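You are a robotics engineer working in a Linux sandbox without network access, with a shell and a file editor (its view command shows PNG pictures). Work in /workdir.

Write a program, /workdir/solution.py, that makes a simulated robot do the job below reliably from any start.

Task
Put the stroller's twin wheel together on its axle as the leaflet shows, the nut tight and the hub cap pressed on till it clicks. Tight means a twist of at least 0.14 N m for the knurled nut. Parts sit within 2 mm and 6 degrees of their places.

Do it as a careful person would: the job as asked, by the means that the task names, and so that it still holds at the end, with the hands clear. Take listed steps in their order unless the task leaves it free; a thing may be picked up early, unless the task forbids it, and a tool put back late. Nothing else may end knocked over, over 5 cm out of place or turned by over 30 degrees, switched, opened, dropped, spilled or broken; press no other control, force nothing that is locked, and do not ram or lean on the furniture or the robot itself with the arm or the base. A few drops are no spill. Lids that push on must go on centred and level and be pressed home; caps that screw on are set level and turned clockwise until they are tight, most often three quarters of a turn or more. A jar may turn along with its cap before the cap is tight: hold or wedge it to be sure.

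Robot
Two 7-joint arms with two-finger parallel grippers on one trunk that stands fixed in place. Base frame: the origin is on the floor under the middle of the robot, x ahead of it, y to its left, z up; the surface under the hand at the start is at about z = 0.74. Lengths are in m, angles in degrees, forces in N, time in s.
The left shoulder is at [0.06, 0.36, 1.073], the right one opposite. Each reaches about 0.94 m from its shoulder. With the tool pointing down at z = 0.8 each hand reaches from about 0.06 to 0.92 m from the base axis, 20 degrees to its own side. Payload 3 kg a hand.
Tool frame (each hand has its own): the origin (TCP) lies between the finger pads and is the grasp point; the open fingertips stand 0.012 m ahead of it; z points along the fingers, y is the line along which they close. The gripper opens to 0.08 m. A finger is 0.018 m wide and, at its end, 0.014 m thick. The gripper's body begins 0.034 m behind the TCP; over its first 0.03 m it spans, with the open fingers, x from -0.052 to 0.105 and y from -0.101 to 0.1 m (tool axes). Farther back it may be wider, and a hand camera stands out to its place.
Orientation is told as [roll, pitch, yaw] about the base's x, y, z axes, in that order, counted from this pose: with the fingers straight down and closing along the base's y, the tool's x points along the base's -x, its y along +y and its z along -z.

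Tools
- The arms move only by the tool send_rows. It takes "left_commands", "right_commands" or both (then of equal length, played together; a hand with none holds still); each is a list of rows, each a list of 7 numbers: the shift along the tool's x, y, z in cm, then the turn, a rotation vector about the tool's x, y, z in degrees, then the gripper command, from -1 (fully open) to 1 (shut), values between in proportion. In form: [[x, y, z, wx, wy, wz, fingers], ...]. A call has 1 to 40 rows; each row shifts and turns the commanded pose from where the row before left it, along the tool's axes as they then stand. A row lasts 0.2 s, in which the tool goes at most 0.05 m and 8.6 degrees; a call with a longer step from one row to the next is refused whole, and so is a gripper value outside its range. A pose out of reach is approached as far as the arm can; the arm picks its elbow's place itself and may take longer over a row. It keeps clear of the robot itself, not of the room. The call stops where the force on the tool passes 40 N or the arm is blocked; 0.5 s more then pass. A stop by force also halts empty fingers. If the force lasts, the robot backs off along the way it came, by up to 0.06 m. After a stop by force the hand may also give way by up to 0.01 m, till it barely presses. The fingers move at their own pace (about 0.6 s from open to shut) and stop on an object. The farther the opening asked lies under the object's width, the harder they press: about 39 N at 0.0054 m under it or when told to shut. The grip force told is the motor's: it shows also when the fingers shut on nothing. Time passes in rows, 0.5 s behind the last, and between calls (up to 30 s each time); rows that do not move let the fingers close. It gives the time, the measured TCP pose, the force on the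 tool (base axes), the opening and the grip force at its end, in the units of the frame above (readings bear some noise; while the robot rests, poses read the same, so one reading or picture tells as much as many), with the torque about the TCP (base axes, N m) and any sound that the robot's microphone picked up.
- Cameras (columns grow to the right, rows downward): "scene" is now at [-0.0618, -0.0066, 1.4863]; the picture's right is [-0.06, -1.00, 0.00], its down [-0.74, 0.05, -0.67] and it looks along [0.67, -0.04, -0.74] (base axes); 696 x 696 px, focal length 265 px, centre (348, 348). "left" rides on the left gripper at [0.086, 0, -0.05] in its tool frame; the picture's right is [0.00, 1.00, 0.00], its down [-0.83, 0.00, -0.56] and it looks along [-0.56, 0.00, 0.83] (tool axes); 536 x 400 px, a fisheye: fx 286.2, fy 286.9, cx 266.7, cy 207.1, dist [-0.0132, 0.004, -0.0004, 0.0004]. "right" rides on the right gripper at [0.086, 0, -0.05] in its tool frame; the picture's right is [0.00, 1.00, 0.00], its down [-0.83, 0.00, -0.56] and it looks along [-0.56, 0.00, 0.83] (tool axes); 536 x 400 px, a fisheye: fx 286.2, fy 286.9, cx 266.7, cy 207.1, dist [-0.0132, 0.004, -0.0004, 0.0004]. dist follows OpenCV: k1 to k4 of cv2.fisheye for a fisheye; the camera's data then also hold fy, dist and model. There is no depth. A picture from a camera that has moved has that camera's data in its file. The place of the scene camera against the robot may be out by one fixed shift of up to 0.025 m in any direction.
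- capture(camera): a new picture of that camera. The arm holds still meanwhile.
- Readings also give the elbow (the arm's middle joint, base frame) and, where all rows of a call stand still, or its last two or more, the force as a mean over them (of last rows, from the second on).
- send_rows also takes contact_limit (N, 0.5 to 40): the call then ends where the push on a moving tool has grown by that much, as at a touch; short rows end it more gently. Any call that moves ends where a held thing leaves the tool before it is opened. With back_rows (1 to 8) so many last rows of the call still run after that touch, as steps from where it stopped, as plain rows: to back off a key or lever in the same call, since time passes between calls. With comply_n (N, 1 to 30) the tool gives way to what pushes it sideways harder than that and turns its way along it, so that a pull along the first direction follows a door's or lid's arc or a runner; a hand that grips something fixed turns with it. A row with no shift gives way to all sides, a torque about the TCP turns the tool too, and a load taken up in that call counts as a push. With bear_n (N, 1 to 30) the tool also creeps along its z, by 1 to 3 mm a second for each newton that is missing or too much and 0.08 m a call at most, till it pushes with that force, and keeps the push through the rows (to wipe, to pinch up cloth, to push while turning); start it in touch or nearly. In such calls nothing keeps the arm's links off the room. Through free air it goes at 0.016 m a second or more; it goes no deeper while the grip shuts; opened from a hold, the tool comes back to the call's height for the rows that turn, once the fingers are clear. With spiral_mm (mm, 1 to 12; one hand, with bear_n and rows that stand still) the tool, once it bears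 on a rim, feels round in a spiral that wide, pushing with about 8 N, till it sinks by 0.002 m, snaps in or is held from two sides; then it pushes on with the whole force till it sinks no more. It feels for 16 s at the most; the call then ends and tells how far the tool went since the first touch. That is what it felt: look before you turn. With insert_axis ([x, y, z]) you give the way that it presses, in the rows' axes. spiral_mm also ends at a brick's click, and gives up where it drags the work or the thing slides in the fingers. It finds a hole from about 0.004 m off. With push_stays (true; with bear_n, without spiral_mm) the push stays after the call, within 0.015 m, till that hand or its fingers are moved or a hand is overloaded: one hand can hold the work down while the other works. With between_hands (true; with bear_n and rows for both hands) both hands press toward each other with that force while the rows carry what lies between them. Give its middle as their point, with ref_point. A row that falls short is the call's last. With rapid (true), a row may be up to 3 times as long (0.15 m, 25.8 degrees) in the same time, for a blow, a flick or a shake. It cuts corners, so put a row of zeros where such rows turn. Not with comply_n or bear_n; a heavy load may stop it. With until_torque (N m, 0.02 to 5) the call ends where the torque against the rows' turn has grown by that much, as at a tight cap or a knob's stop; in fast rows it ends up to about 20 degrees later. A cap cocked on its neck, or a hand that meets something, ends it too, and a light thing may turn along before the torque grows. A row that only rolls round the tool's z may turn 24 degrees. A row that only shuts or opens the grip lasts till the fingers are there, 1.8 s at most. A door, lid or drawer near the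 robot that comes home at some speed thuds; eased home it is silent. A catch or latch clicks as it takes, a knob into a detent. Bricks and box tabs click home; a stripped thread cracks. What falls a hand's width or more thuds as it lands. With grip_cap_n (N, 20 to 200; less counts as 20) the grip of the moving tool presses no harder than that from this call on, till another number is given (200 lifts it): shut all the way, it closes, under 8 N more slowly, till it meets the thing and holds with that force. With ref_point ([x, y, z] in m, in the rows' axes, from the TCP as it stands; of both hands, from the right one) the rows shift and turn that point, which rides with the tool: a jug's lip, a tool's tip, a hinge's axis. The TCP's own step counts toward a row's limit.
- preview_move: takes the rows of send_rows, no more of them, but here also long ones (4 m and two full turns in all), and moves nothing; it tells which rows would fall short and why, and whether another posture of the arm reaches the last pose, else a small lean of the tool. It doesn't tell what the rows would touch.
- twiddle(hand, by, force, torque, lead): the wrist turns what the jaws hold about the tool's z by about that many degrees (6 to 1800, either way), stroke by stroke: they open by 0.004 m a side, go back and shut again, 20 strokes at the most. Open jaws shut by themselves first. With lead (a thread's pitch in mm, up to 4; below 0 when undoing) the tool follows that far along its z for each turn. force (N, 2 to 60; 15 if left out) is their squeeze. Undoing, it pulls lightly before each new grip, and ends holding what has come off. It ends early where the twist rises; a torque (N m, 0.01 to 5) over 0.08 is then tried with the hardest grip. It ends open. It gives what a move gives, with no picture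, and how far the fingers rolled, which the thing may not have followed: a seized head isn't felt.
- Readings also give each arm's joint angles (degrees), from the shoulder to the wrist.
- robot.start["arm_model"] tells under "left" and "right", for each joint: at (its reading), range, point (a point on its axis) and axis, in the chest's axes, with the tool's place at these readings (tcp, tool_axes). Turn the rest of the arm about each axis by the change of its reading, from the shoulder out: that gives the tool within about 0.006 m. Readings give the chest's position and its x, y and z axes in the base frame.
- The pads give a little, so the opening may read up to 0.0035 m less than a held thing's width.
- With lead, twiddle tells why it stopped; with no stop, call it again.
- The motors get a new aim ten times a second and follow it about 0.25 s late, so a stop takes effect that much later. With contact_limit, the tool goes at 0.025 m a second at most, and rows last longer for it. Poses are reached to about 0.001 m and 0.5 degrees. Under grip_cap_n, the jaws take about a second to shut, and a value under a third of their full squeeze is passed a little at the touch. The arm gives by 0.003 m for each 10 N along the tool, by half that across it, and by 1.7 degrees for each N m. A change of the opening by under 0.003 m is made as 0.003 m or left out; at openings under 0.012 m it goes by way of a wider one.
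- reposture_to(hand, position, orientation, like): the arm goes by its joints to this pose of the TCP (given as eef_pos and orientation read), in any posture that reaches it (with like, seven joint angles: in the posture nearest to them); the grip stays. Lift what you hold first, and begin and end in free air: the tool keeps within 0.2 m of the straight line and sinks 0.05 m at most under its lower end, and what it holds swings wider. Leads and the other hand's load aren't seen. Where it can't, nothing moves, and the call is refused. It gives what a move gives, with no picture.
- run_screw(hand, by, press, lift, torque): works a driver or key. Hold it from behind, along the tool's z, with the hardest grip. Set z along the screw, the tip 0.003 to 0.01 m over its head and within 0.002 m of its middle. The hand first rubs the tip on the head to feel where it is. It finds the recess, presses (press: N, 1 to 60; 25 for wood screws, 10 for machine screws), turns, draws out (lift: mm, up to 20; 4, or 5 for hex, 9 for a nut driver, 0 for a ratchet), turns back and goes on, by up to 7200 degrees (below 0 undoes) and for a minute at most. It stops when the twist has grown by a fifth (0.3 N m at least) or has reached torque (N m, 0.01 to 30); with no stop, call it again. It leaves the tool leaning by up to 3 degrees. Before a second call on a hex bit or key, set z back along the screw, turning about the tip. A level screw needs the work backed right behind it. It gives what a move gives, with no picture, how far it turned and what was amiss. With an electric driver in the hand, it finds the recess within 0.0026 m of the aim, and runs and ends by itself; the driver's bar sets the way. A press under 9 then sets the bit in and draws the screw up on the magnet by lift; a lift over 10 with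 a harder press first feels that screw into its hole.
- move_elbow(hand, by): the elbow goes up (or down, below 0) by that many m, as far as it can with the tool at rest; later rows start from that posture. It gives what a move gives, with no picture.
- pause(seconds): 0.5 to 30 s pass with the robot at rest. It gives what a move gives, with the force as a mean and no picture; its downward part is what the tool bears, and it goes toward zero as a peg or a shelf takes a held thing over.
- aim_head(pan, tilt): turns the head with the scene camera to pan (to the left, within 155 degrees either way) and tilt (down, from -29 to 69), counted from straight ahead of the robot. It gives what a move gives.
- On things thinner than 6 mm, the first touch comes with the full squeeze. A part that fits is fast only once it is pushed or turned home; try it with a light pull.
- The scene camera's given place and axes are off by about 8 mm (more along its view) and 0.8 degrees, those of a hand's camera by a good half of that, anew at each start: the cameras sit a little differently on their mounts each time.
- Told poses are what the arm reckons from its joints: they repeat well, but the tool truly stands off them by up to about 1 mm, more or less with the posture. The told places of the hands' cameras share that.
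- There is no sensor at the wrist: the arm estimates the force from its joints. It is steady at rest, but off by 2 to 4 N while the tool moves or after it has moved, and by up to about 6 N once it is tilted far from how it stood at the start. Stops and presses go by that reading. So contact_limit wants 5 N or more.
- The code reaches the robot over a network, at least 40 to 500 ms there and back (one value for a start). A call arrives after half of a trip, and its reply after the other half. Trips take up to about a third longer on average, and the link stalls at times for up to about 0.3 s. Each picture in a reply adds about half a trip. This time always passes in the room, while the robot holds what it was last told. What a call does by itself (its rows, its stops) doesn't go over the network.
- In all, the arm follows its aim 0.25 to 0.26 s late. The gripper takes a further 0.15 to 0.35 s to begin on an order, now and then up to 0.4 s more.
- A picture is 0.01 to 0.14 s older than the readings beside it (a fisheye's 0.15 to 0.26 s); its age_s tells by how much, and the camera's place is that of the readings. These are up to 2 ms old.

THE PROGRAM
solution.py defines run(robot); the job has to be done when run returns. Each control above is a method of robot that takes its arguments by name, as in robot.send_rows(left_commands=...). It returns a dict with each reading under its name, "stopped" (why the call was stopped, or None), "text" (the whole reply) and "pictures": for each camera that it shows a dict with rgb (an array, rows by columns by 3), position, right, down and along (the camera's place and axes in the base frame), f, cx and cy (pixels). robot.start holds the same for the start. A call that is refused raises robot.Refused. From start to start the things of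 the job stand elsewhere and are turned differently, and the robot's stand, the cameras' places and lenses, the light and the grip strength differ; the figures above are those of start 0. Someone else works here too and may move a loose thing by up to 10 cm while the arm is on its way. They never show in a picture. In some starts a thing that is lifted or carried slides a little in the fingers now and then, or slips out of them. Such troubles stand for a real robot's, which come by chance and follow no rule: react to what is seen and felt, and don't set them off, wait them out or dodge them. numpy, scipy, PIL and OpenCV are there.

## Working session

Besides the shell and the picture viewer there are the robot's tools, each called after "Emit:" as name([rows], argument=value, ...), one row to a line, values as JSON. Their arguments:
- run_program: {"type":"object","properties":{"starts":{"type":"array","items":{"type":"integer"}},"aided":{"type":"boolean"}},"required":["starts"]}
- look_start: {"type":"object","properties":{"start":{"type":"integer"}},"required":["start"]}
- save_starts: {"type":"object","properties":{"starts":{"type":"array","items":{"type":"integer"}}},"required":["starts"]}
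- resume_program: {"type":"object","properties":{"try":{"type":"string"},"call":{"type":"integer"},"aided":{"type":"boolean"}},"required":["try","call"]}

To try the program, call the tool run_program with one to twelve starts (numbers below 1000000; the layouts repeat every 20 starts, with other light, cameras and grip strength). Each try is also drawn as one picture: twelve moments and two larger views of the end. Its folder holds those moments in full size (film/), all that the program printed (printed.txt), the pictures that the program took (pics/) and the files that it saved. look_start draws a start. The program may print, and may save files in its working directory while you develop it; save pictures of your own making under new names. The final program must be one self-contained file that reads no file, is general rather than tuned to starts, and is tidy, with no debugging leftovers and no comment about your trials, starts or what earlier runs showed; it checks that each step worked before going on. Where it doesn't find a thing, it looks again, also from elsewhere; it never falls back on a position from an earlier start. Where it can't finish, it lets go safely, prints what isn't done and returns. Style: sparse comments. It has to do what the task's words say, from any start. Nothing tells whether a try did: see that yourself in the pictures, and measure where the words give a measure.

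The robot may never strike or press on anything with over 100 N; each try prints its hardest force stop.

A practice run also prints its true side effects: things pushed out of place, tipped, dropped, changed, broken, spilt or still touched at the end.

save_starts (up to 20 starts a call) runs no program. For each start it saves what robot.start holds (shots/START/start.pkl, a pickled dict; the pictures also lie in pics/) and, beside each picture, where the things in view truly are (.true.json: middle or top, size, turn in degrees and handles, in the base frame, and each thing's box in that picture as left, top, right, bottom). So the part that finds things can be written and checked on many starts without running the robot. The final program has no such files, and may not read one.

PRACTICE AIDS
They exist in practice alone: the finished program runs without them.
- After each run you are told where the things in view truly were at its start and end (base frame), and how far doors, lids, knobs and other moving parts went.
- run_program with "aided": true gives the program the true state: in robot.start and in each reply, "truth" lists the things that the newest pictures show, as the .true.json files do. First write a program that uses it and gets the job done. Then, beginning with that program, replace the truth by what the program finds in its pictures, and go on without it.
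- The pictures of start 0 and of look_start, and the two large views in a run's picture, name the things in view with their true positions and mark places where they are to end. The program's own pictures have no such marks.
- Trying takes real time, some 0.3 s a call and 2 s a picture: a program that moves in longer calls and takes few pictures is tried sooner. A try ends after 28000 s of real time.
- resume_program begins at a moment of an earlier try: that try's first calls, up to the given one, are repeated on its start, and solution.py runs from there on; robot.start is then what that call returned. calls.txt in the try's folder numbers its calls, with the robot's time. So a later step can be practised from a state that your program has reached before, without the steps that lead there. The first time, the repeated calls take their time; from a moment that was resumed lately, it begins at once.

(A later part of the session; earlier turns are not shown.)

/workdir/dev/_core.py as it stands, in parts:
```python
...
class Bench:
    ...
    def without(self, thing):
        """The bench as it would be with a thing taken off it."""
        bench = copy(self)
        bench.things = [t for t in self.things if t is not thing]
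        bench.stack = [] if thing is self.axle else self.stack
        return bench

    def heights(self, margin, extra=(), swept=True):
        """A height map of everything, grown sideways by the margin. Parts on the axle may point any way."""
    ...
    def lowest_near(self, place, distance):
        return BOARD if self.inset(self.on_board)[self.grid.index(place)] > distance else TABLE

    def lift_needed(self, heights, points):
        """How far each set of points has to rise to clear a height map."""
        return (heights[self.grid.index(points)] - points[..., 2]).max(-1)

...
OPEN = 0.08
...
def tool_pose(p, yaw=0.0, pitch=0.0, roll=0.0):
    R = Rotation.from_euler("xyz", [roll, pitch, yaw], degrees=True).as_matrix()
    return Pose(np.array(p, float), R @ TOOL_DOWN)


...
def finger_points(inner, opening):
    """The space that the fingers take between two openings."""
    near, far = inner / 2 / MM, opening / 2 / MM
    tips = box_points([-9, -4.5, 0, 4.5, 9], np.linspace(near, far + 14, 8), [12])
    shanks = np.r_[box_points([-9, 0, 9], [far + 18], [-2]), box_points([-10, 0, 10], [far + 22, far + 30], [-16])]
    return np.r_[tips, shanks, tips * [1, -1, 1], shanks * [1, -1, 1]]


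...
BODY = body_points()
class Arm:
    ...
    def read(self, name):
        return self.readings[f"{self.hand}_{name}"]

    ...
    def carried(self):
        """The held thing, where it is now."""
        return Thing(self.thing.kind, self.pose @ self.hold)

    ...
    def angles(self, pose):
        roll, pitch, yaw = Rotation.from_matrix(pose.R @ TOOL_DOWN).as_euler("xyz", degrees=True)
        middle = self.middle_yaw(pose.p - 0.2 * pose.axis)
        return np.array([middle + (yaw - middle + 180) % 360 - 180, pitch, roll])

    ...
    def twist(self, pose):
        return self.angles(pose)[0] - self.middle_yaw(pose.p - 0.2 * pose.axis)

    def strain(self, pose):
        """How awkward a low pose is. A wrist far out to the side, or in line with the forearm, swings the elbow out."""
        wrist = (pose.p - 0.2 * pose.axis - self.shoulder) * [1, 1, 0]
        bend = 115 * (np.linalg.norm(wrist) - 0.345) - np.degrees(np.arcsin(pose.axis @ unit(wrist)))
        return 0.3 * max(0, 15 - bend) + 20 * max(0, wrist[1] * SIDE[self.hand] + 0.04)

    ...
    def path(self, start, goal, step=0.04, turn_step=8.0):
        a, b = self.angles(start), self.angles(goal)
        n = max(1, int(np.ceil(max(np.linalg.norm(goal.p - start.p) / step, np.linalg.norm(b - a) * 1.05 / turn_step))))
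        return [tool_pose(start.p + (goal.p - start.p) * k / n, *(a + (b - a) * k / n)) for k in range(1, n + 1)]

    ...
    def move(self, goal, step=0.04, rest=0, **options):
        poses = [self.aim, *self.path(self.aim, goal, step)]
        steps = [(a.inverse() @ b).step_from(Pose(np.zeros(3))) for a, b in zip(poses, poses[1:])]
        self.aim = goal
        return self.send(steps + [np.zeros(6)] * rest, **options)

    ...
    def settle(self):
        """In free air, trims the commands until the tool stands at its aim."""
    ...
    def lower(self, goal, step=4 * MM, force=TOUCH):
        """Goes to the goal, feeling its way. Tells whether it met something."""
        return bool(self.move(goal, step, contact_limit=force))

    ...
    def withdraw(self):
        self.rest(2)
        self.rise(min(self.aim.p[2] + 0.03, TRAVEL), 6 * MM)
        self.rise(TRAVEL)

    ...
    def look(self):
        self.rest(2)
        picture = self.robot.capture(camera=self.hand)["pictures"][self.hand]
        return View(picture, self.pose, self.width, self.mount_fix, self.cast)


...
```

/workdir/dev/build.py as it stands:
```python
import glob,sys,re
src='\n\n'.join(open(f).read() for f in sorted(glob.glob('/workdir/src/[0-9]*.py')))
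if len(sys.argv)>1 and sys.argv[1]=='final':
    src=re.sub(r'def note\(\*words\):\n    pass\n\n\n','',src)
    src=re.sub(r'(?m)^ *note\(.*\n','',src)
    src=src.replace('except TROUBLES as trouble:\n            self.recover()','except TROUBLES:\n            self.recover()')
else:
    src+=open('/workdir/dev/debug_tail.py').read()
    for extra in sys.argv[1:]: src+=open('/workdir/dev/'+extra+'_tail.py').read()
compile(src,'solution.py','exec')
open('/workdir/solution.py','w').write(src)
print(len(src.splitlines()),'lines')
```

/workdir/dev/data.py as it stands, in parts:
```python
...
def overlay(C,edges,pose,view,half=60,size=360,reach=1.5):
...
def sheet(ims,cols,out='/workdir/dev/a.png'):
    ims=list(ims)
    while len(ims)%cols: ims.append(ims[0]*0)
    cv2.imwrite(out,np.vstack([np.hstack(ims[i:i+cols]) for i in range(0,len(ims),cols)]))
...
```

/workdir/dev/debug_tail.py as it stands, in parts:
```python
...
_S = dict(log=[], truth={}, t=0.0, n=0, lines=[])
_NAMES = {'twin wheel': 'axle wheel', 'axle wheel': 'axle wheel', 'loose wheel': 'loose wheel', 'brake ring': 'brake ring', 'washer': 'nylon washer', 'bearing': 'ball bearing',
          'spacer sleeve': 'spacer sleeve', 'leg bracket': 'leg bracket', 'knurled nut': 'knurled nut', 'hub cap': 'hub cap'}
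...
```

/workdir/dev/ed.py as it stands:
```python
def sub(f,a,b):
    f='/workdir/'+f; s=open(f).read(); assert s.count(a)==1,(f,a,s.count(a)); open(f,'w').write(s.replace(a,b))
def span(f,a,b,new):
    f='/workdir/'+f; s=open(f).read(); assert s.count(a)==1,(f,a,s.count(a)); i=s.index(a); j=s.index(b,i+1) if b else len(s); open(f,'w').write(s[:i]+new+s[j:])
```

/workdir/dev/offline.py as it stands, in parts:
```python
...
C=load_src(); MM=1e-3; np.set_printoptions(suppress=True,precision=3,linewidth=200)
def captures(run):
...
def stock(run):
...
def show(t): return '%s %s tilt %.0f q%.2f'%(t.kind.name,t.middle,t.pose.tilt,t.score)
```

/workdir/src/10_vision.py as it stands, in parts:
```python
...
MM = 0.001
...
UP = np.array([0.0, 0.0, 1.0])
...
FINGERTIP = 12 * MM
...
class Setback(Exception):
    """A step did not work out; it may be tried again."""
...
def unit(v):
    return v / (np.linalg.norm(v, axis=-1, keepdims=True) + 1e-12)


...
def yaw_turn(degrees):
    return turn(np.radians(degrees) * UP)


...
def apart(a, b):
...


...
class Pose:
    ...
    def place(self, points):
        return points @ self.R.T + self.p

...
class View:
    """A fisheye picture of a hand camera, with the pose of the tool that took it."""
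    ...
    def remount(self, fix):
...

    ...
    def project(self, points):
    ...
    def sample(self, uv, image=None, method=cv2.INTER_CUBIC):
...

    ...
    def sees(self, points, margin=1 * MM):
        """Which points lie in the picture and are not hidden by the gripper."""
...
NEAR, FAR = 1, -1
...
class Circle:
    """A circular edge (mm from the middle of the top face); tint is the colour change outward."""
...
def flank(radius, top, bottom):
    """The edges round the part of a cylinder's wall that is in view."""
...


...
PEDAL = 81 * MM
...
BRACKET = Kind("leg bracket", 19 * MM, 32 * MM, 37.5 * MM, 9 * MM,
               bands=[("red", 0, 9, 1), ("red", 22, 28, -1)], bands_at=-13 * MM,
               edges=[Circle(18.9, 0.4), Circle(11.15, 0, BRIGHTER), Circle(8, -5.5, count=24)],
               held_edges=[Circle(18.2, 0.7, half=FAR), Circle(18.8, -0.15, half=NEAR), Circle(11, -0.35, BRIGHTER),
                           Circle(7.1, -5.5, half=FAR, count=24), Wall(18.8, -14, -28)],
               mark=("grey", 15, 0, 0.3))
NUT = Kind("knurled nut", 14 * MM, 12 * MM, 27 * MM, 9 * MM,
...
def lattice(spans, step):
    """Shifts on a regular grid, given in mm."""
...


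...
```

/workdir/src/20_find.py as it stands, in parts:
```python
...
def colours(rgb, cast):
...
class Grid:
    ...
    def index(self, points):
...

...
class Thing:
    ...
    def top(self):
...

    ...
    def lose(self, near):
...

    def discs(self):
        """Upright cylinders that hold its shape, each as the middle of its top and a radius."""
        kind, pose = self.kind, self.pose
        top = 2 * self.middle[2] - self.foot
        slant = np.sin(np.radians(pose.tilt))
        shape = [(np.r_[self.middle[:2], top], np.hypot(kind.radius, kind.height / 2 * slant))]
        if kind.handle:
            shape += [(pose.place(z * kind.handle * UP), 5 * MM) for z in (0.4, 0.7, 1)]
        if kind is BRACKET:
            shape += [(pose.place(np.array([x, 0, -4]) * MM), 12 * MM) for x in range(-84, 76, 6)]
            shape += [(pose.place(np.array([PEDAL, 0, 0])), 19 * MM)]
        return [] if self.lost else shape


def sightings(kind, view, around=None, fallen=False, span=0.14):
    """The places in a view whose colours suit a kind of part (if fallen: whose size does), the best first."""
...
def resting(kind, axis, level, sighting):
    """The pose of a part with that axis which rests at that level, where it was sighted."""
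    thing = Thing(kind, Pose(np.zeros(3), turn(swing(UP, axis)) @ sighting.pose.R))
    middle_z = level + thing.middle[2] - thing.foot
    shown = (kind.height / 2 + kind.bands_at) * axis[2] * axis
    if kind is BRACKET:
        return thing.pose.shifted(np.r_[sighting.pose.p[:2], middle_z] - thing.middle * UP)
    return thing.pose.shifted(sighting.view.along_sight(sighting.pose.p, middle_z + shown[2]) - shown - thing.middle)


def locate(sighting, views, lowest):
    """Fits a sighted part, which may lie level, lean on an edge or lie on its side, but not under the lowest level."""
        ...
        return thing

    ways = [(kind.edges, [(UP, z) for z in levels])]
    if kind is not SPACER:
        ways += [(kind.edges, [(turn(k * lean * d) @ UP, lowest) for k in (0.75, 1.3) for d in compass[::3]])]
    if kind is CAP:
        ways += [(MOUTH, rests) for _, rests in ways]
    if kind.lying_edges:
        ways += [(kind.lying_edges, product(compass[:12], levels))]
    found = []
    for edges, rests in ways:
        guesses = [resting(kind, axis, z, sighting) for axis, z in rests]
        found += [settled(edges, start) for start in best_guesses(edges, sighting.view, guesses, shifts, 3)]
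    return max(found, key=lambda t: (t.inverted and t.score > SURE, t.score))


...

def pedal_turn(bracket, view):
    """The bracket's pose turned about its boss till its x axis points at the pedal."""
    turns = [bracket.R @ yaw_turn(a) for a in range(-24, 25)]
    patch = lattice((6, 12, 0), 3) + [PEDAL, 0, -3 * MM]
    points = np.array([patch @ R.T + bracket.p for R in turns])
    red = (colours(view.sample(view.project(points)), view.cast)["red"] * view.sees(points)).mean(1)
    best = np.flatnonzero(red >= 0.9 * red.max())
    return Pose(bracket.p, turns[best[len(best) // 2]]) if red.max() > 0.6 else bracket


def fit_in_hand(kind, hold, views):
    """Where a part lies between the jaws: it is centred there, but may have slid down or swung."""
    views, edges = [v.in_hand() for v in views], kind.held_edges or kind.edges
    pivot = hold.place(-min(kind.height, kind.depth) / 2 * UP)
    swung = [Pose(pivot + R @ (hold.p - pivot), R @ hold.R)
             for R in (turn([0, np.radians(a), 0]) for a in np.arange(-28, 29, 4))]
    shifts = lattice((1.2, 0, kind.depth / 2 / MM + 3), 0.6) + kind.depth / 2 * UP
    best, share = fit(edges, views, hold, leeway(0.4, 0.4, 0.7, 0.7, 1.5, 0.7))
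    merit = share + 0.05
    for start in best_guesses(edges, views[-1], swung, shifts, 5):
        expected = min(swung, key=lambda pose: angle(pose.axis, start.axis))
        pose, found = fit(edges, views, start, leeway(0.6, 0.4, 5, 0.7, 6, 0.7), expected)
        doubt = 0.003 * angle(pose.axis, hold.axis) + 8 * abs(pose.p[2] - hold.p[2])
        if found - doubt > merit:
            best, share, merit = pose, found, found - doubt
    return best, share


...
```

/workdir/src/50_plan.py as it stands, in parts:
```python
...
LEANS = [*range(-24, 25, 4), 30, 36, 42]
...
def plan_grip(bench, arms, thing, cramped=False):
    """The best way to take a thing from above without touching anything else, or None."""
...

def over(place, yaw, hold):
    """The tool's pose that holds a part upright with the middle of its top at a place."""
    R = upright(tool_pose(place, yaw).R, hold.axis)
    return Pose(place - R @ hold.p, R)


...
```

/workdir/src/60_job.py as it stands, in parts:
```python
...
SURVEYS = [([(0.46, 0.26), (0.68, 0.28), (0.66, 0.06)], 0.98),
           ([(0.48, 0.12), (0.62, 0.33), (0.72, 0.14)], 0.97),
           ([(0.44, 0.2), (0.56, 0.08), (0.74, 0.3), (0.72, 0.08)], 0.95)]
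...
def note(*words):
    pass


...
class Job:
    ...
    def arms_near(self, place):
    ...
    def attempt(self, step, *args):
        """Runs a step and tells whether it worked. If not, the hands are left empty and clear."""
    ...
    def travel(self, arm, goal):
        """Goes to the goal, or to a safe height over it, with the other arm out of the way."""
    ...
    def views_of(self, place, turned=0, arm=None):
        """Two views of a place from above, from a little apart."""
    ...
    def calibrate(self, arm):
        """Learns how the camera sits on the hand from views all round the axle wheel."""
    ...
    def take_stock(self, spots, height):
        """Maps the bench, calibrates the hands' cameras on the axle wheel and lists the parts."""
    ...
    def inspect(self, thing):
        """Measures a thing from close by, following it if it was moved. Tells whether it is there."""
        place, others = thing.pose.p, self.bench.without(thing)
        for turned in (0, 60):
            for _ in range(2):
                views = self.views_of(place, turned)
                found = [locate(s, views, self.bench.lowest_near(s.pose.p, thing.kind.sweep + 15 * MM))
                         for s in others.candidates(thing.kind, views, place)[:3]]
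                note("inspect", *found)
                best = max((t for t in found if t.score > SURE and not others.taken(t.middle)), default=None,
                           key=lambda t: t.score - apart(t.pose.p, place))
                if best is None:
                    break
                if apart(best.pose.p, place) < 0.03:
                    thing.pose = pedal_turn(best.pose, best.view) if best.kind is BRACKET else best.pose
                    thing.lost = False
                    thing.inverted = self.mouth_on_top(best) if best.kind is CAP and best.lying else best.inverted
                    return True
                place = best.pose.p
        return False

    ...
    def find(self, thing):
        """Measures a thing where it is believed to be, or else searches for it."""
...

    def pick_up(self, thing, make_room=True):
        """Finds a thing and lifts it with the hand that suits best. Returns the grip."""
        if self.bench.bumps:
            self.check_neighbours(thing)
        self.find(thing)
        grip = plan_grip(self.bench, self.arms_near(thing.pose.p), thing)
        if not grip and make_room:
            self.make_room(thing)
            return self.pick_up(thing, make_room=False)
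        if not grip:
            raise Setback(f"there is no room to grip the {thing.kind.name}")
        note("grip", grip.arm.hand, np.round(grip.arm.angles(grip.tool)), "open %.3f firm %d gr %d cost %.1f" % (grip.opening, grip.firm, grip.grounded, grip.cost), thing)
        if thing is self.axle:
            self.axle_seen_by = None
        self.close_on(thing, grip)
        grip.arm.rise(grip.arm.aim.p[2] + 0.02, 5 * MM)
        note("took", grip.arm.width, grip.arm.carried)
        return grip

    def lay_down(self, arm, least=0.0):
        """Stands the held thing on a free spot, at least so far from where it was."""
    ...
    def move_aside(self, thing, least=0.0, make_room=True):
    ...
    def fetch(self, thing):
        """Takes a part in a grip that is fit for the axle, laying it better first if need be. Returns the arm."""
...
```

```bash
cd /workdir/dev; cp -r ../src /workdir/src_040; python3 - <<'E'
from ed import *
sub('src/10_vision.py','''               mark=("grey", 15, 0, 0.3))''','''               lying_edges=flank(18.9, 0, -32), mark=("grey", 15, 0, 0.3))''')
sub('src/20_find.py','''            shape += [(pose.place(np.array([x, 0, -4]) * MM), 12 * MM) for x in range(-84, 76, 6)]
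            shape += [(pose.place(np.array([PEDAL, 0, 0])), 19 * MM)]
''','''            shape += [(self.middle + (x * pose.R[:, 0] + 12 * UP) * MM, 12 * MM) for x in range(-84, 76, 6)]
            shape += [(self.middle + PEDAL * pose.R[:, 0] + 16 * MM * UP, 19 * MM)]
''')
sub('src/20_find.py','''np.r_[sighting.pose.p[:2], middle_z] - thing.middle * UP)''','''np.r_[sighting.pose.p[:2], middle_z] - thing.middle)''')
sub('src/20_find.py','''        ways += [(kind.lying_edges, product(compass[:12], levels))]''','''        axes = [sighting.pose.R @ yaw_turn(a)[:, 1] for a in (-6, 0, 6)] if kind is BRACKET else compass[:12]
        ways += [(kind.lying_edges, product(axes, levels))]''')
sub('src/50_plan.py','''def over(place, yaw, hold):''','''def plan_tipping(bench, arms, bracket):
    """An arm and its poses for pushing a bracket over from its side on to its face with one pad, or None."""
    tight, around, landing = (bench.without(bracket).heights(margin * MM) for margin in (3, 8, 20))
    outline = np.array([np.r_[top[:2], bracket.foot + 12 * MM] for top, _ in bracket.discs()])
    options = []
    for arm, side, quarter, lean in product(arms, (1, -1), (90, -90), [-42, -36, -30, *LEANS]):
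        way = side * unit(bracket.pose.axis * [1, 1, 0])
        pivot = outline[0] + BRACKET.height / 2 * way - 12 * MM * UP
        R = tool_pose(pivot, np.degrees(np.arctan2(way[1], way[0])) + quarter, lean).R
        tips = [pivot + 45 * MM * (np.sin(a) * UP - np.cos(a) * way) for a in np.radians(range(45, 106, 10))]
        poses = [Pose(tip + OPEN / 2 * way - FINGERTIP * R[:, 2], R) for tip in [tips[0] - 8 * MM * way, *tips]]
        swept = [(landing, outline + shift * MM * way) for shift in (20, 40)]
        swept += [(around, pose.place(BODY)) for pose in poses]
        swept += [(tight, pose.place(finger_points(OPEN, OPEN))) for pose in poses]
        if all(map(arm.reaches, poses)) and all(bench.lift_needed(*space) < 0 for space in swept):
            cost = 0.1 * abs(lean) + 2 * way[0] + (arm.twist(poses[0]) / 120) ** 2 + arm.strain(poses[0])
            options.append((cost + 2 * arms.index(arm), arm, poses))
    return min(options, key=lambda o: o[0])[1:] if options else None


def over(place, yaw, hold):''')
sub('src/60_job.py','''    def pick_up(self, thing, make_room=True):''','''    def tip_over(self, bracket):
        """Pushes a bracket that lies on its side over on to its face, if there is room for that."""
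        plan = plan_tipping(self.bench, self.arms_near(bracket.middle), bracket)
        note("TIP", plan and (plan[0].hand, np.round(plan[0].angles(plan[1][0]))), bracket)
        if plan:
            arm, poses = plan
            arm.opening = OPEN
            self.travel(arm, poses[0])
            if arm.lower(poses[0]):
                raise Setback(f"the fingers met something at the {bracket.kind.name}")
            arm.settle()
            for pose in poses[1:]:
                arm.lower(pose, 2 * MM, 12)
            arm.withdraw()
            bracket.lose(arm.pose.p)
            self.find(bracket)

    def pick_up(self, thing, make_room=True):''')
sub('src/60_job.py','''        self.find(thing)
        grip = plan_grip(self.bench, self.arms_near(thing.pose.p), thing)''','''        self.find(thing)
        if thing.kind is BRACKET and thing.lying:
            self.tip_over(thing)
        grip = plan_grip(self.bench, self.arms_near(thing.pose.p), thing)''')
E
cat > t_side.py <<'E'
from offline import *
log,caps=captures('039_start713')
views=[C.View(p,t,w,np.zeros(6),np.array([0.02,0.02,4.65])) for h,p,t,w in caps]
ax=[t for t in caps[0][1]['truth'] if t['name']=='axle wheel'][0]; print(ax)
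guess=C.Pose(np.r_[ax['centre'][:2],0.776])
fix,pose,share=C.calibrate(views[:7],guess,np.zeros(6),C.BOARD); print(fix*1e3,pose.p,share)
for v in views: v.remount(fix)
ims=[]
for pair in ((1,2),(3,4),(5,6),(13,14)):
    vs=[views[i] for i in pair]
    tr=[t for t in vs[0].picture['truth'] if t['name']=='leg bracket'][0]
    ss=sorted([s for v in vs for s in C.sightings(C.BRACKET,v,np.array(tr['centre']))],key=lambda s:-s.score)
    for s in ss[:2]:
        t=C.locate(s,vs,C.BOARD); print(pair,'sight',np.round((s.middle-tr['centre'])/MM),'%.2f'%s.score,show(t),np.round((t.middle-tr['centre'])/MM,1),np.degrees(np.arctan2(t.pose.R[1,0],t.pose.R[0,0])),tr['yaw'],tr['tilt'])
        ims+=[overlay(C,t.edges,t.pose,v,60,300) for v in vs]
sheet(ims,4,'/tmp/a.png')
E
export OMP_NUM_THREADS=1; python3 t_side.py
```

```text
{'name': 'axle wheel', 'centre': [0.586, 0.014, 0.807], 'size': [0.14, 0.14, 0.114], 'yaw': -178.0, 'tilt': 0, 'foot_top_z': [0.75, 0.864]}
[ -1.612  -0.157  -1.029 -10.883  -4.737   1.49 ] [0.586 0.014 0.776] 0.9551224821119457
(1, 2) sight [ 2.  2. -3.] 0.99 leg bracket [0.729 0.057 0.769] tilt 91 q0.61 [-0.9 -1.2  0.3] 56.80638845211963 -123.0 90
(1, 2) sight [ 4.  4. -3.] 0.99 leg bracket [0.729 0.057 0.769] tilt 91 q0.61 [-0.9 -1.2  0.3] 56.95539593247139 -123.0 90
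(3, 4) sight [ 4.  2. -3.] 0.99 leg bracket [0.729 0.057 0.769] tilt 90 q0.65 [-0.6 -1.1  0.1] 57.35224171309367 -123.0 90
(3, 4) sight [ 1. -3. -3.] 0.73 leg bracket [0.729 0.057 0.769] tilt 90 q0.65 [-0.6 -1.1  0.1] 57.35662192305713 -123.0 90
(5, 6) sight [ 4.  6. -3.] 0.99 leg bracket [0.729 0.057 0.769] tilt 90 q0.62 [-1.  -1.3  0.2] 57.666304347738595 -123.0 90
(5, 6) sight [ 2.  4. -3.] 0.98 leg bracket [0.729 0.057 0.769] tilt 90 q0.62 [-1.  -1.3  0.2] 57.672253500547264 -123.0 90
(13, 14) sight [1. 1. 0.] 0.95 leg bracket [0.761 0.038 0.766] tilt 0 q0.56 [-0.4 -1.2 -0. ] 59.998841140964366 -121.0 0
(13, 14) sight [-1. -1.  0.] 0.77 leg bracket [0.761 0.038 0.766] tilt 0 q0.57 [-0.4 -1.2 -0. ] 61.99865350103455 -121.0 0
```

View /tmp/a.png

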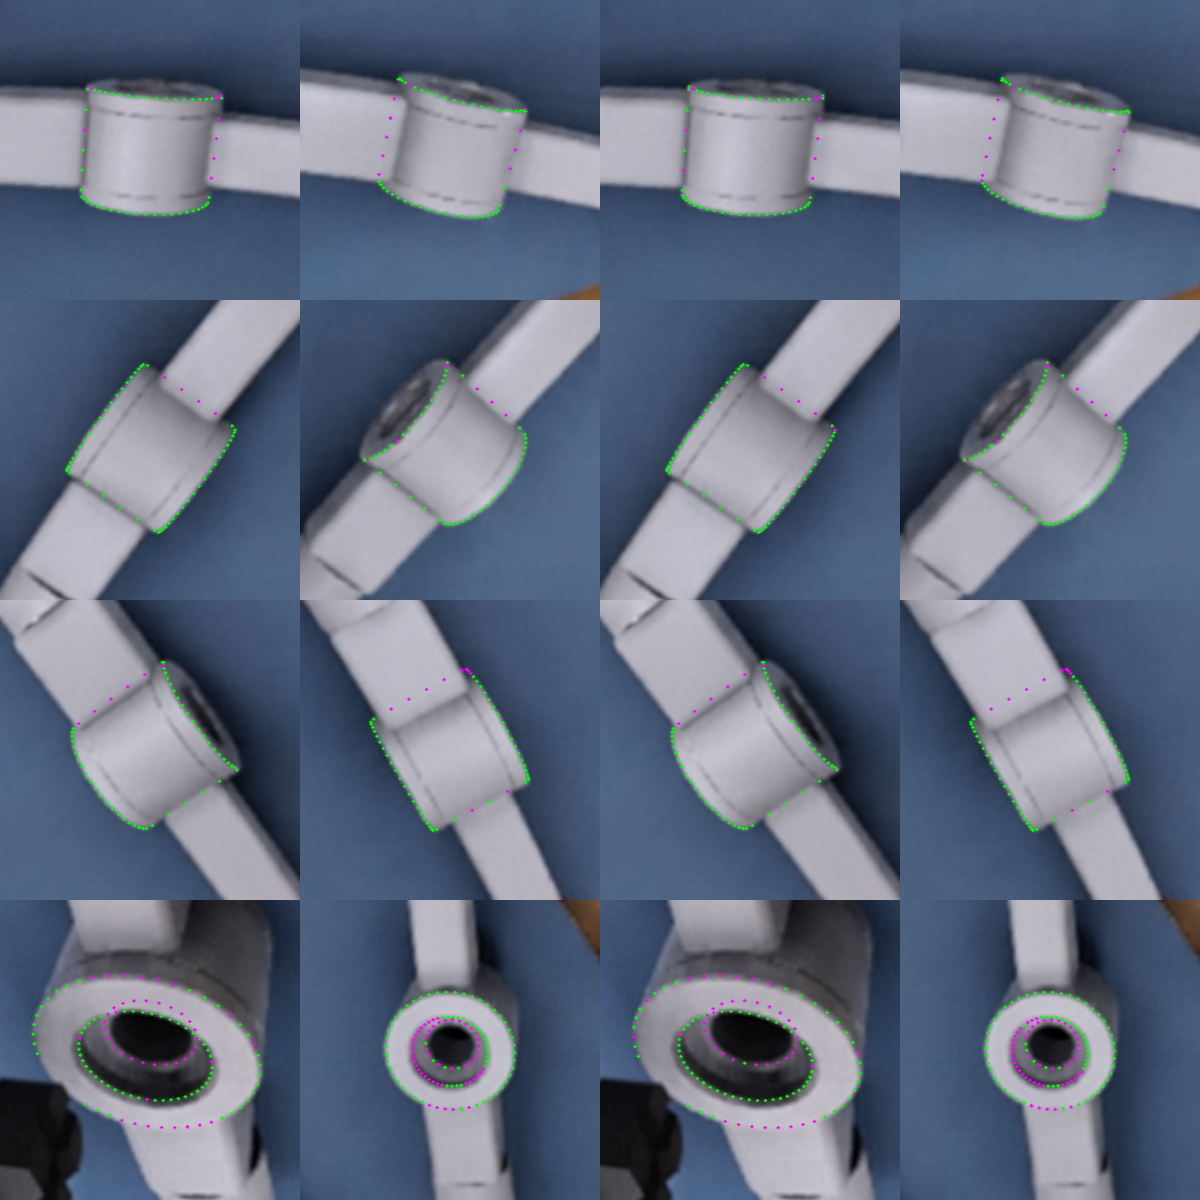

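```bash
cd /workdir/dev; python3 - <<'E'
from ed import *
sub('src/10_vision.py','''lying_edges=flank(18.9, 0, -32), mark''','''lying_edges=[Circle(18.9, z, half=NEAR) for z in (0, -32)], mark''')
span('src/20_find.py','def pedal_turn(bracket, view):','def fit_in_hand','''def pedal_turn(bracket):
    """The bracket's pose turned about its boss till its x axis points at the pedal."""
    pose, view = bracket.pose, bracket.view
    turns = [pose.R @ yaw_turn(a) for a in range(-24, 25)]
    patch = lattice((6, 12, 0), 3) + [PEDAL, 0, -3 * MM]
    points = np.array([patch @ R.T + pose.p for R in turns])
    red = (colours(view.sample(view.project(points)), view.cast)["red"] * view.sees(points)).mean(1)
    best = np.flatnonzero(red >= 0.9 * red.max())
    return Pose(pose.p, turns[best[len(best) // 2]]) if red.max() > 0.6 and not bracket.lying else pose


''')
sub('src/60_job.py','pedal_turn(best.pose, best.view) if','pedal_turn(best) if')
E
cat > t_side2.py <<'E'
from offline import *
import glob,re,os,sys
runs=[f.split('/')[-2] for f in sorted(glob.glob('/workdir/runs/0[23]*/tap.pkl'))]
runs=[r for r in runs if os.path.exists(f'/workdir/runs/{r}/log.txt')]
seen=set()
k=int(sys.argv[1])
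for run in runs[::-1][k::2]:
    L=open(f'/workdir/runs/{run}/log.txt').read()
    ps=[int(m.group(1)) for m in re.finditer(r' p(\d+) inspect \[brack',L)]
    st=run.split('start')[1]
    if not ps or 'stock' not in L or st in seen: continue
    seen.add(st)
    try: job=stock(run)
    except Exception as e: print(run,'no stock'); continue
    br=[t for t in job.bench.things if t.kind is C.BRACKET][0]
    for p in ps[:2]:
        vs=[job.view(p-1),job.view(p)]
        tr=[t for t in (vs[1].picture['truth'] or []) if t['name']=='leg bracket']
        ss=sorted([s for v in vs for s in C.sightings(C.BRACKET,v)],key=lambda s:-s.score)
        out=[]
        for s in ss[:1]:
            E=C.BRACKET.edges; t=C.locate(s,vs,job.bench.lowest_near(s.pose.p,0.11))
            C.BRACKET.edges=[C.Circle(300)]; u=C.locate(s,vs,job.bench.lowest_near(s.pose.p,0.11)); C.BRACKET.edges=E
            out.append('tilt %.0f q%.2f (other %.0f q%.2f)'%(t.pose.tilt,t.score,u.pose.tilt,u.score)+(' T%d err %.1f'%(tr[0]['tilt'],C.apart(t.middle,np.array(tr[0]['centre']))/MM) if tr else ''))
        print(run,p,*out,flush=True)
    if len(seen)>=14: break
E
export OMP_NUM_THREADS=1; (timeout 550 python3 t_side2.py 0 > /tmp/s0.txt 2>&1 &) ; timeout 550 python3 t_side2.py 1 > /tmp/s1.txt 2>&1; sleep 5; cat /tmp/s0.txt /tmp/s1.txt; python3 t_side.py | tail -8 | cut -c1-110
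```

```text
031_start603 80 tilt 0 q0.65 (other 0 q0.40) T0 err 1.5
028_start435 60 tilt 0 q0.62 (other 32 q0.32) T0 err 1.2
028_start429 63 tilt 0 q0.65 (other 17 q0.30) T0 err 1.4
028_start422 53 tilt 0 q0.74 (other 17 q0.44) T0 err 1.0
028_start422 58 tilt 0 q0.64 (other 90 q0.25) T0 err 0.5
028_start412 56 tilt 0 q0.64 (other 0 q0.38) T0 err 2.0
028_start404 56 tilt 0 q0.64 (other 0 q0.37) T0 err 2.7
028_start404 61 tilt 0 q0.56 (other 18 q0.31) T0 err 1.9
028_start310 no stock
024_start7 49 tilt 0 q0.72 (other 0 q0.35) T0 err 2.2
024_start2 49 tilt 0 q0.72 (other 18 q0.37) T0 err 0.7
024_start13 55 tilt 5 q0.61 (other 0 q0.39) T0 err 2.2
024_start11 55 tilt 0 q0.77 (other 0 q0.48) T0 err 0.7
022_start83 47 tilt 0 q0.66 (other 0 q0.47) T0 err 1.2
022_start83 69 tilt 0 q0.59 (other 0 q0.23) T0 err 1.5
022_start219 63 tilt 0 q0.65 (other 18 q0.31) T0 err 2.3
022_start219 66 tilt 0 q0.58 (other 102 q0.23) T0 err 2.0
022_start216 60 tilt 0 q0.65 (other 17 q0.27) T0 err 1.0
022_start216 65 tilt 0 q0.57 (other 90 q0.23) T0 err 1.8
034_start606 21 tilt 0 q0.61 (other 0 q0.41) T0 err 0.9
028_start431 56 tilt 0 q0.72 (other 0 q0.39) T0 err 0.6
028_start431 59 tilt 10 q0.60 (other 18 q0.18) T3 err 2.7
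028_start423 47 tilt 0 q0.65 (other 30 q0.33) T0 err 1.1
028_start423 69 tilt 0 q0.58 (other 17 q0.34) T0 err 1.8
028_start420 56 tilt 0 q0.66 (other 18 q0.40) T0 err 0.4
028_start420 61 tilt 0 q0.60 (other 18 q0.31) T0 err 1.8
028_start407 56 tilt 0 q0.73 (other 31 q0.36) T0 err 1.4
028_start407 61 tilt 0 q0.63 (other 17 q0.24) T0 err 0.8
028_start318 65 tilt 0 q0.72 (other 96 q0.36) T0 err 3.4
028_start318 70 tilt 0 q0.59 (other 18 q0.45) T0 err 2.0
028_start308 60 tilt 0 q0.75 (other 97 q0.37) T0 err 1.1
028_start308 63 tilt 0 q0.60 (other 18 q0.29) T0 err 1.9
024_start4 55 tilt 0 q0.66 (other 0 q0.42) T0 err 1.3
024_start17 55 tilt 0 q0.65 (other 0 q0.35) T0 err 0.8
024_start12 55 tilt 0 q0.65 (other 0 q0.39) T0 err 1.5
024_start0 55 tilt 0 q0.66 (other 31 q0.35) T0 err 1.5
022_start3 52 tilt 0 q0.66 (other 0 q0.36) T0 err 1.1
022_start3 84 tilt 0 q0.61 (other 18 q0.34) T0 err 1.6
022_start217 53 tilt 0 q0.65 (other 0 q0.46) T0 err 2.6
022_start213 70 tilt 0 q0.70 (other 0 q0.35) T0 err 2.1
(1, 2) sight [ 2.  2. -3.] 0.99 leg bracket [0.729 0.057 0.769] tilt 91 q0.71 [-0.9 -1.2  0.2] 56.819938295711
(1, 2) sight [ 4.  4. -3.] 0.99 leg bracket [0.729 0.057 0.769] tilt 91 q0.71 [-0.9 -1.2  0.2] 56.673249948954
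(3, 4) sight [ 4.  2. -3.] 0.99 leg bracket [0.729 0.057 0.769] tilt 90 q0.74 [-0.6 -1.1  0.1] 57.302249351383
(3, 4) sight [ 1. -3. -3.] 0.73 leg bracket [0.729 0.057 0.769] tilt 90 q0.74 [-0.6 -1.1  0.1] 57.301655314363
(5, 6) sight [ 4.  6. -3.] 0.99 leg bracket [0.729 0.056 0.769] tilt 90 q0.72 [-1.1 -1.5  0.2] 57.601823232420
(5, 6) sight [ 2.  4. -3.] 0.98 leg bracket [0.729 0.056 0.769] tilt 90 q0.72 [-1.1 -1.5  0.2] 57.601278735298
(13, 14) sight [1. 1. 0.] 0.95 leg bracket [0.761 0.038 0.766] tilt 0 q0.56 [-0.4 -1.2 -0. ] 59.99884114096436
(13, 14) sight [-1. -1.  0.] 0.77 leg bracket [0.761 0.038 0.766] tilt 0 q0.57 [-0.4 -1.2 -0. ] 61.99865350103
```

```bash
cd /workdir/dev; grep -n "inspect \[brack" ../runs/028_start431/log.txt ../runs/024_start13/log.txt | cut -c1-200; cat > side_tail.py <<'E'


def _truth(kind, near):
    ts = [t for t in _S.get('now', []) if t['name'] == _NAMES[kind.name]]
    return min(ts, key=lambda t: apart(np.array(t['centre']), near)) if ts else None
def _knock(self, b, rng):
    self.find(b)
    bench = self.bench
    tight, around, landing = (bench.without(b).heights(m * MM) for m in (3, 8, 20))
    outline = np.array([np.r_[top[:2], b.foot + 12 * MM] for top, _ in b.discs()])
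    options = []
    for arm, side, quarter, lean in product(self.arms, (1, -1), (90, -90), [-42, -36, -30, *LEANS]):
        way = side * unit(b.pose.R[:, 1] * [1, 1, 0])
        pivot = outline[0] + 19 * MM * way - 12 * MM * UP
        R = tool_pose(pivot, np.degrees(np.arctan2(way[1], way[0])) + quarter, lean).R
        tips = [pivot + 46.5 * MM * (np.sin(a) * UP - np.cos(a) * way) for a in np.radians(range(35, 100, 10))]
        poses = [Pose(tip + OPEN / 2 * way - FINGERTIP * R[:, 2], R) for tip in [tips[0] - 8 * MM * way, *tips]]
        swept = [(landing, outline + shift * MM * way) for shift in (20, 40)]
        swept += [(around, pose.place(BODY)) for pose in poses] + [(tight, pose.place(finger_points(OPEN, OPEN))) for pose in poses]
        if all(map(arm.reaches, poses)) and all(bench.lift_needed(*space) < 0 for space in swept):
            options.append((0.1 * abs(lean) + rng.uniform(0, 3) + arm.strain(poses[0]) + (arm.twist(poses[0]) / 120) ** 2, arm, poses))
    if not options:
        self.move_aside(b, 0.05); raise Setback('no knock')
    _, arm, poses = min(options, key=lambda o: o[0])
    arm.opening = OPEN; self.travel(arm, poses[0]); arm.lower(poses[0]); arm.settle()
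    for pose in poses[1:]: arm.lower(pose, 2 * MM, 12)
    arm.withdraw(); b.lose(arm.pose.p)
def _fetch(self, part):
    arm = self.fetch(part); arm.look()
    t = _truth(part.kind, arm.carried.middle); note('FETCHED', arm.carried)
    print('->', t and int(t['tilt']), end='; ')
    self.lay_down(arm, 0.05)
def _collect(self):
    for arm in self.arms:
        arm.move(tool_pose([min(arm.aim.p[0], 0.46), arm.aim.p[1], 0.98]))
    self.take_stock(*SURVEYS[0])
    rng = np.random.default_rng(int(abs(self.arms[0].mount_fix[0]) * 1e9))
    part = [t for t in self.bench.things if t.kind is BRACKET][0]; n = 0
    for _ in range(4):
        if self.attempt(_knock, self, part, rng):
            self.views_of(part.pose.p); t = _truth(BRACKET, part.pose.p)
            note('SAMPLE', t); print('knocked', t and (np.round(t['centre'], 2), int(t['tilt'])), end=' ')
            if not t or 20 < t['tilt'] < 160:
                if not any(self.attempt(_fetch, self, part) for _ in range(3)): print('FAILED', end='; '); break
                n += 1
                if n == 2: break
Job.work = _collect
E
cd ..; python3 dev/build.py side
```

```text
../runs/028_start431/log.txt:85: 505 #311 p56 inspect [brack 0.809,0.020,0.7660 t0 q0.72 err -0.6,-0.0,0.0 T0]
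../runs/028_start431/log.txt:91: 559 #338 p59 inspect [brack 0.496,0.087,0.7602 t11 q0.60 err 2.8,0.2,1.2 T3]
../runs/024_start13/log.txt:39: 382 #268 p55 inspect [brack 0.763,0.042,0.7660 t0 q0.61 err -1.3,-1.4,-0.0 T0]
2026 lines
```

Emit:
run_program(starts=[713,702,704,707,711,716], aided=true)

```text
start 713: the program ran to its end; ended at 321 s after 233 calls; force stops 0; side effects: none; picture: runs/040_start713/film.png
truly, at the start (base frame, m): axle wheel middle [0.586, 0.014, 0.807], turned -178.0 degrees; brake ring middle [0.498, 0.14, 0.751], turned 135.0 degrees; nylon washer middle [0.573, 0.21, 0.759], turned -90.0 degrees; ball bearing middle [0.643, 0.245, 0.761], turned -90.0 degrees; spacer sleeve middle [0.79, 0.214, 0.761], turned 110.0 degrees; ball bearing middle [0.643, 0.305, 0.761], turned -90.0 degrees; nylon washer middle [0.573, 0.265, 0.759], turned -90.0 degrees; loose wheel middle [0.724, -0.177, 0.763], turned 77.0 degrees; nylon washer middle [0.573, 0.32, 0.759], turned -90.0 degrees; leg bracket middle [0.764, 0.043, 0.766], turned -118.0 degrees; knurled nut middle [0.536, -0.095, 0.756], turned 165.0 degrees; hub cap middle [0.602, -0.348, 0.765], turned 94.0 degrees; blue work board middle [0.658, -0.015, 0.749], turned -90.0 degrees
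truly, at the end (base frame, m): axle wheel middle [0.586, 0.014, 0.807], turned -178.0 degrees; brake ring middle [0.498, 0.14, 0.751], turned 135.0 degrees; nylon washer middle [0.573, 0.21, 0.759], turned -90.0 degrees; ball bearing middle [0.643, 0.245, 0.761], turned -90.0 degrees; spacer sleeve middle [0.79, 0.214, 0.761], turned 110.0 degrees; nylon washer middle [0.573, 0.265, 0.759], turned -90.0 degrees; loose wheel middle [0.724, -0.177, 0.763], turned 77.0 degrees; leg bracket middle [0.387, -0.032, 0.756], turned -141.0 degrees; knurled nut middle [0.536, -0.095, 0.756], turned 165.0 degrees; hub cap middle [0.602, -0.348, 0.765], turned 94.0 degrees
knocked (array([0.76, 0.04, 0.77]), 0) knocked (array([ 0.39, -0.04,  0.76]), 0) knocked (array([ 0.39, -0.03,  0.76]), 0) The twin wheel is assembled, with the nut tight and the cap clicked on.
cpu 17 s; flags: #143 p28 SETBACK no knock spirals 0

start 702: the program ran to its end; ended at 435 s after 251 calls; force stops 0; side effects: none; picture: runs/040_start702/film.png
truly, at the start (base frame, m): axle wheel middle [0.718, -0.015, 0.807], turned -90.0 degrees; brake ring middle [0.551, 0.047, 0.744], turned 43.0 degrees; nylon washer middle [0.673, 0.21, 0.759], turned -90.0 degrees; ball bearing middle [0.743, 0.245, 0.761], turned -90.0 degrees; spacer sleeve middle [0.796, 0.276, 0.761], turned 178.0 degrees; ball bearing middle [0.743, 0.305, 0.761], turned -90.0 degrees; nylon washer middle [0.673, 0.265, 0.759], turned -90.0 degrees; loose wheel middle [0.846, -0.212, 0.763], turned -175.0 degrees; nylon washer middle [0.673, 0.32, 0.759], turned -90.0 degrees; leg bracket middle [0.848, 0.108, 0.766], turned 84.0 degrees; knurled nut middle [0.571, -0.108, 0.746], turned -166.0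 degrees; hub cap middle [0.629, -0.355, 0.765], turned -158.0 degrees; blue work board middle [0.758, -0.015, 0.749], turned -90.0 degrees
truly, at the end (base frame, m): axle wheel middle [0.718, -0.015, 0.807], turned -90.0 degrees; brake ring middle [0.551, 0.047, 0.744], turned 43.0 degrees; nylon washer middle [0.673, 0.21, 0.759], turned -90.0 degrees; ball bearing middle [0.743, 0.245, 0.761], turned -90.0 degrees; spacer sleeve middle [0.796, 0.276, 0.761], turned 178.0 degrees; ball bearing middle [0.743, 0.305, 0.761], turned -90.0 degrees; loose wheel middle [0.846, -0.212, 0.763], turned -175.0 degrees; leg bracket middle [0.447, -0.052, 0.756], turned 43.0 degrees; knurled nut middle [0.571, -0.108, 0.746], turned -166.0 degrees; hub cap middle [0.629, -0.355, 0.765], turned -158.0 degrees
knocked (array([ 0.45, -0.05,  0.76]), 0) knocked (array([ 0.44, -0.05,  0.76]), 0) knocked (array([ 0.45, -0.05,  0.76]), 0) The twin wheel is assembled, with the nut tight and the cap clicked on.
cpu 23 s; flags: #110 p22 SETBACK no knock spirals 0

start 704: the program ran to its end; ended at 295 s after 205 calls; force stops 0; side effects: none; picture: runs/040_start704/film.png
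truly, at the start (base frame, m): axle wheel middle [0.618, -0.065, 0.807], turned -90.0 degrees; brake ring middle [0.621, 0.081, 0.754], turned -56.0 degrees; nylon washer middle [0.573, 0.16, 0.759], turned -90.0 degrees; ball bearing middle [0.643, 0.195, 0.761], turned -90.0 degrees; spacer sleeve middle [0.756, 0.191, 0.761], turned 159.0 degrees; ball bearing middle [0.643, 0.255, 0.761], turned -90.0 degrees; nylon washer middle [0.573, 0.215, 0.759], turned -90.0 degrees; loose wheel middle [0.693, -0.265, 0.763], turned -70.0 degrees; nylon washer middle [0.573, 0.27, 0.759], turned -90.0 degrees; leg bracket middle [0.779, 0.041, 0.766], turned -103.0 degrees; knurled nut middle [0.515, -0.097, 0.756], turned -42.0 degrees; hub cap middle [0.531, -0.42, 0.765], turned -70.0 degrees; blue work board middle [0.658, -0.065, 0.749], turned -90.0 degrees; twin wheel leaflet middle [0.947, -0.069, 0.873], turned -92.0 degrees
truly, at the end (base frame, m): axle wheel middle [0.618, -0.065, 0.807], turned -90.0 degrees; brake ring middle [0.621, 0.081, 0.754], turned -56.0 degrees; nylon washer middle [0.573, 0.16, 0.759], turned -90.0 degrees; ball bearing middle [0.643, 0.195, 0.761], turned -90.0 degrees; spacer sleeve middle [0.756, 0.191, 0.761], turned 159.0 degrees; ball bearing middle [0.643, 0.255, 0.761], turned -90.0 degrees; nylon washer middle [0.573, 0.215, 0.759], turned -90.0 degrees; loose wheel middle [0.693, -0.265, 0.763], turned -70.0 degrees; nylon washer middle [0.573, 0.27, 0.759], turned -90.0 degrees; leg bracket middle [0.413, 0.018, 0.756], turned -126.0 degrees; knurled nut middle [0.515, -0.097, 0.756], turned -42.0 degrees; hub cap middle [0.531, -0.42, 0.765], turned -70.0 degrees; blue work board middle [0.658, -0.065, 0.749],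 turned -90.0 degrees
knocked (array([0.77, 0.04, 0.77]), 0) knocked (array([0.77, 0.04, 0.77]), 0) knocked (array([0.41, 0.02, 0.76]), 0) The twin wheel is assembled, with the nut tight and the cap clicked on.
cpu 17 s; flags: #173 p34 SETBACK no knock spirals 0

start 707: the program ran to its end; ended at 362 s after 227 calls; force stops 0; side effects: none; picture: runs/040_start707/film.png
truly, at the start (base frame, m): axle wheel middle [0.6, -0.04, 0.807], turned -87.0 degrees; brake ring middle [0.689, 0.077, 0.754], turned -84.0 degrees; nylon washer middle [0.623, 0.16, 0.759], turned -90.0 degrees; ball bearing middle [0.693, 0.195, 0.761], turned -90.0 degrees; spacer sleeve middle [0.757, 0.193, 0.761], turned 20.0 degrees; ball bearing middle [0.693, 0.255, 0.761], turned -90.0 degrees; nylon washer middle [0.623, 0.215, 0.759], turned -90.0 degrees; loose wheel middle [0.791, -0.229, 0.763], turned 84.0 degrees; nylon washer middle [0.623, 0.27, 0.759], turned -90.0 degrees; leg bracket middle [0.829, 0.069, 0.766], turned -107.0 degrees; knurled nut middle [0.489, -0.099, 0.746], turned 118.0 degrees; hub cap middle [0.683, -0.373, 0.765], turned 93.0 degrees; blue work board middle [0.708, -0.065, 0.749], turned -90.0 degrees
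truly, at the end (base frame, m): axle wheel middle [0.6, -0.04, 0.807], turned -87.0 degrees; brake ring middle [0.689, 0.077, 0.754], turned -84.0 degrees; nylon washer middle [0.623, 0.16, 0.759], turned -90.0 degrees; ball bearing middle [0.693, 0.195, 0.761], turned -90.0 degrees; spacer sleeve middle [0.757, 0.193, 0.761], turned 20.0 degrees; ball bearing middle [0.693, 0.255, 0.761], turned -90.0 degrees; nylon washer middle [0.623, 0.215, 0.759], turned -90.0 degrees; loose wheel middle [0.791, -0.229, 0.763], turned 84.0 degrees; nylon washer middle [0.623, 0.27, 0.759], turned -90.0 degrees; leg bracket middle [0.399, 0.031, 0.756], turned -117.0 degrees; knurled nut middle [0.489, -0.099, 0.746], turned 118.0 degrees; hub cap middle [0.683, -0.373, 0.765], turned 93.0 degrees; blue work board middle [0.708, -0.065, 0.749], turned -90.0 degrees
knocked (array([0.4 , 0.03, 0.76]), 0) knocked (array([0.4 , 0.03, 0.76]), 0) knocked (array([0.4 , 0.03, 0.76]), 0) The twin wheel is assembled, with the nut tight and the cap clicked on.
cpu 18 s; flags: #102 p22 SETBACK no knock spirals 0

start 711: the program ran to its end; ended at 56 s after 47 calls; force stops 0; side effects: none; picture: runs/040_start711/film.png
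truly, at the start (base frame, m): axle wheel middle [0.668, -0.065, 0.807], turned -90.0 degrees; brake ring middle [0.574, 0.067, 0.754], turned 75.0 degrees; nylon washer middle [0.623, 0.16, 0.759], turned -90.0 degrees; ball bearing middle [0.693, 0.195, 0.761], turned -90.0 degrees; spacer sleeve middle [0.835, 0.196, 0.761], turned -113.0 degrees; ball bearing middle [0.693, 0.255, 0.761], turned -90.0 degrees; nylon washer middle [0.623, 0.215, 0.759], turned -90.0 degrees; loose wheel middle [0.77, -0.257, 0.763], turned -116.0 degrees; nylon washer middle [0.623, 0.27, 0.759], turned -90.0 degrees; leg bracket middle [0.81, 0.02, 0.766], turned 80.0 degrees; knurled nut middle [0.513, -0.081, 0.746], turned 68.0 degrees; hub cap middle [0.592, -0.379, 0.765], turned 150.0 degrees; blue work board middle [0.708, -0.065, 0.749], turned -90.0 degrees; twin wheel leaflet middle [0.992, -0.083, 0.873], turned -91.0 degrees
truly, at the end (base frame, m): axle wheel middle [0.676, -0.013, 0.807], turned -90.0 degrees; brake ring middle [0.574, 0.067, 0.754], turned 75.0 degrees; nylon washer middle [0.623, 0.16, 0.759], turned -90.0 degrees; ball bearing middle [0.693, 0.195, 0.761], turned -90.0 degrees; spacer sleeve middle [0.835, 0.196, 0.761], turned -113.0 degrees; ball bearing middle [0.693, 0.255, 0.761], turned -90.0 degrees; nylon washer middle [0.623, 0.215, 0.759], turned -90.0 degrees; loose wheel middle [0.77, -0.257, 0.763], turned -116.0 degrees; nylon washer middle [0.623, 0.27, 0.759], turned -90.0 degrees; leg bracket middle [0.81, 0.02, 0.766], turned 80.0 degrees; knurled nut middle [0.513, -0.081, 0.746], turned 68.0 degrees; hub cap middle [0.592, -0.379, 0.765], turned 150.0 degrees; blue work board middle [0.708, -0.065, 0.749], turned -90.0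 degrees
Not finished: the left camera's views of the axle wheel do not agree. Still to go on: brake ring, washer, bearing, spacer sleeve, leg bracket, bearing, washer, loose wheel, washer, knurled nut, hub cap.
cpu 2 s; flags:  spirals 0

start 716: the program ran to its end; ended at 325 s after 248 calls; force stops 0; side effects: none; picture: runs/040_start716/film.png
truly, at the start (base frame, m): axle wheel middle [0.489, -0.058, 0.805], turned -65.0 degrees; brake ring middle [0.564, 0.094, 0.754], turned -70.0 degrees; nylon washer middle [0.573, 0.16, 0.759], turned -90.0 degrees; ball bearing middle [0.643, 0.195, 0.761], turned -90.0 degrees; spacer sleeve middle [0.735, 0.327, 0.761], turned -74.0 degrees; ball bearing middle [0.643, 0.255, 0.761], turned -90.0 degrees; nylon washer middle [0.573, 0.215, 0.759], turned -90.0 degrees; loose wheel middle [0.682, -0.278, 0.763], turned -179.0 degrees; nylon washer middle [0.573, 0.27, 0.759], turned -90.0 degrees; leg bracket middle [0.781, -0.068, 0.766], turned 78.0 degrees; knurled nut middle [0.625, -0.049, 0.756], turned -16.0 degrees; hub cap middle [0.581, -0.434, 0.765], turned -73.0 degrees; blue work board middle [0.658, -0.065, 0.749], turned -90.0 degrees
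truly, at the end (base frame, m): axle wheel middle [0.489, -0.058, 0.805], turned -65.0 degrees; brake ring middle [0.564, 0.094, 0.754], turned -70.0 degrees; nylon washer middle [0.573, 0.16, 0.759], turned -90.0 degrees; ball bearing middle [0.643, 0.195, 0.761], turned -90.0 degrees; spacer sleeve middle [0.735, 0.327, 0.761], turned -74.0 degrees; ball bearing middle [0.643, 0.255, 0.761], turned -90.0 degrees; nylon washer middle [0.573, 0.215, 0.759], turned -90.0 degrees; loose wheel middle [0.682, -0.278, 0.763], turned -179.0 degrees; nylon washer middle [0.573, 0.27, 0.759], turned -90.0 degrees; leg bracket middle [0.701, -0.102, 0.766], turned 103.0 degrees; knurled nut middle [0.625, -0.049, 0.756], turned -16.0 degrees; hub cap middle [0.581, -0.434, 0.765], turned -73.0 degrees; blue work board middle [0.658, -0.065, 0.749], turned -90.0 degrees
knocked (array([ 0.7 , -0.11,  0.77]), 0) knocked (array([ 0.7 , -0.1 ,  0.77]), 0) knocked (array([ 0.7 , -0.1 ,  0.77]), 0) The twin wheel is assembled, with the nut tight and the cap clicked on.
cpu 18 s; flags: #86 p22  leg bracket is not where it was spirals 0
```

```bash
cd /workdir/dev; python3 - <<'E'
from ed import *
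sub('dev/side_tail.py',"46.5 * MM * (np.sin(a) * UP - np.cos(a) * way) for a in np.radians(range(35, 100, 10))","41.5 * MM * (np.sin(a) * UP - np.cos(a) * way) for a in np.radians(range(24, 115, 10))")
sub('dev/side_tail.py',"    self.take_stock(*SURVEYS[0])\n","    any(self.attempt(self.take_stock, *s) for s in SURVEYS)\n")
E
cd ..; python3 dev/build.py side
```

```text
2026 lines
```

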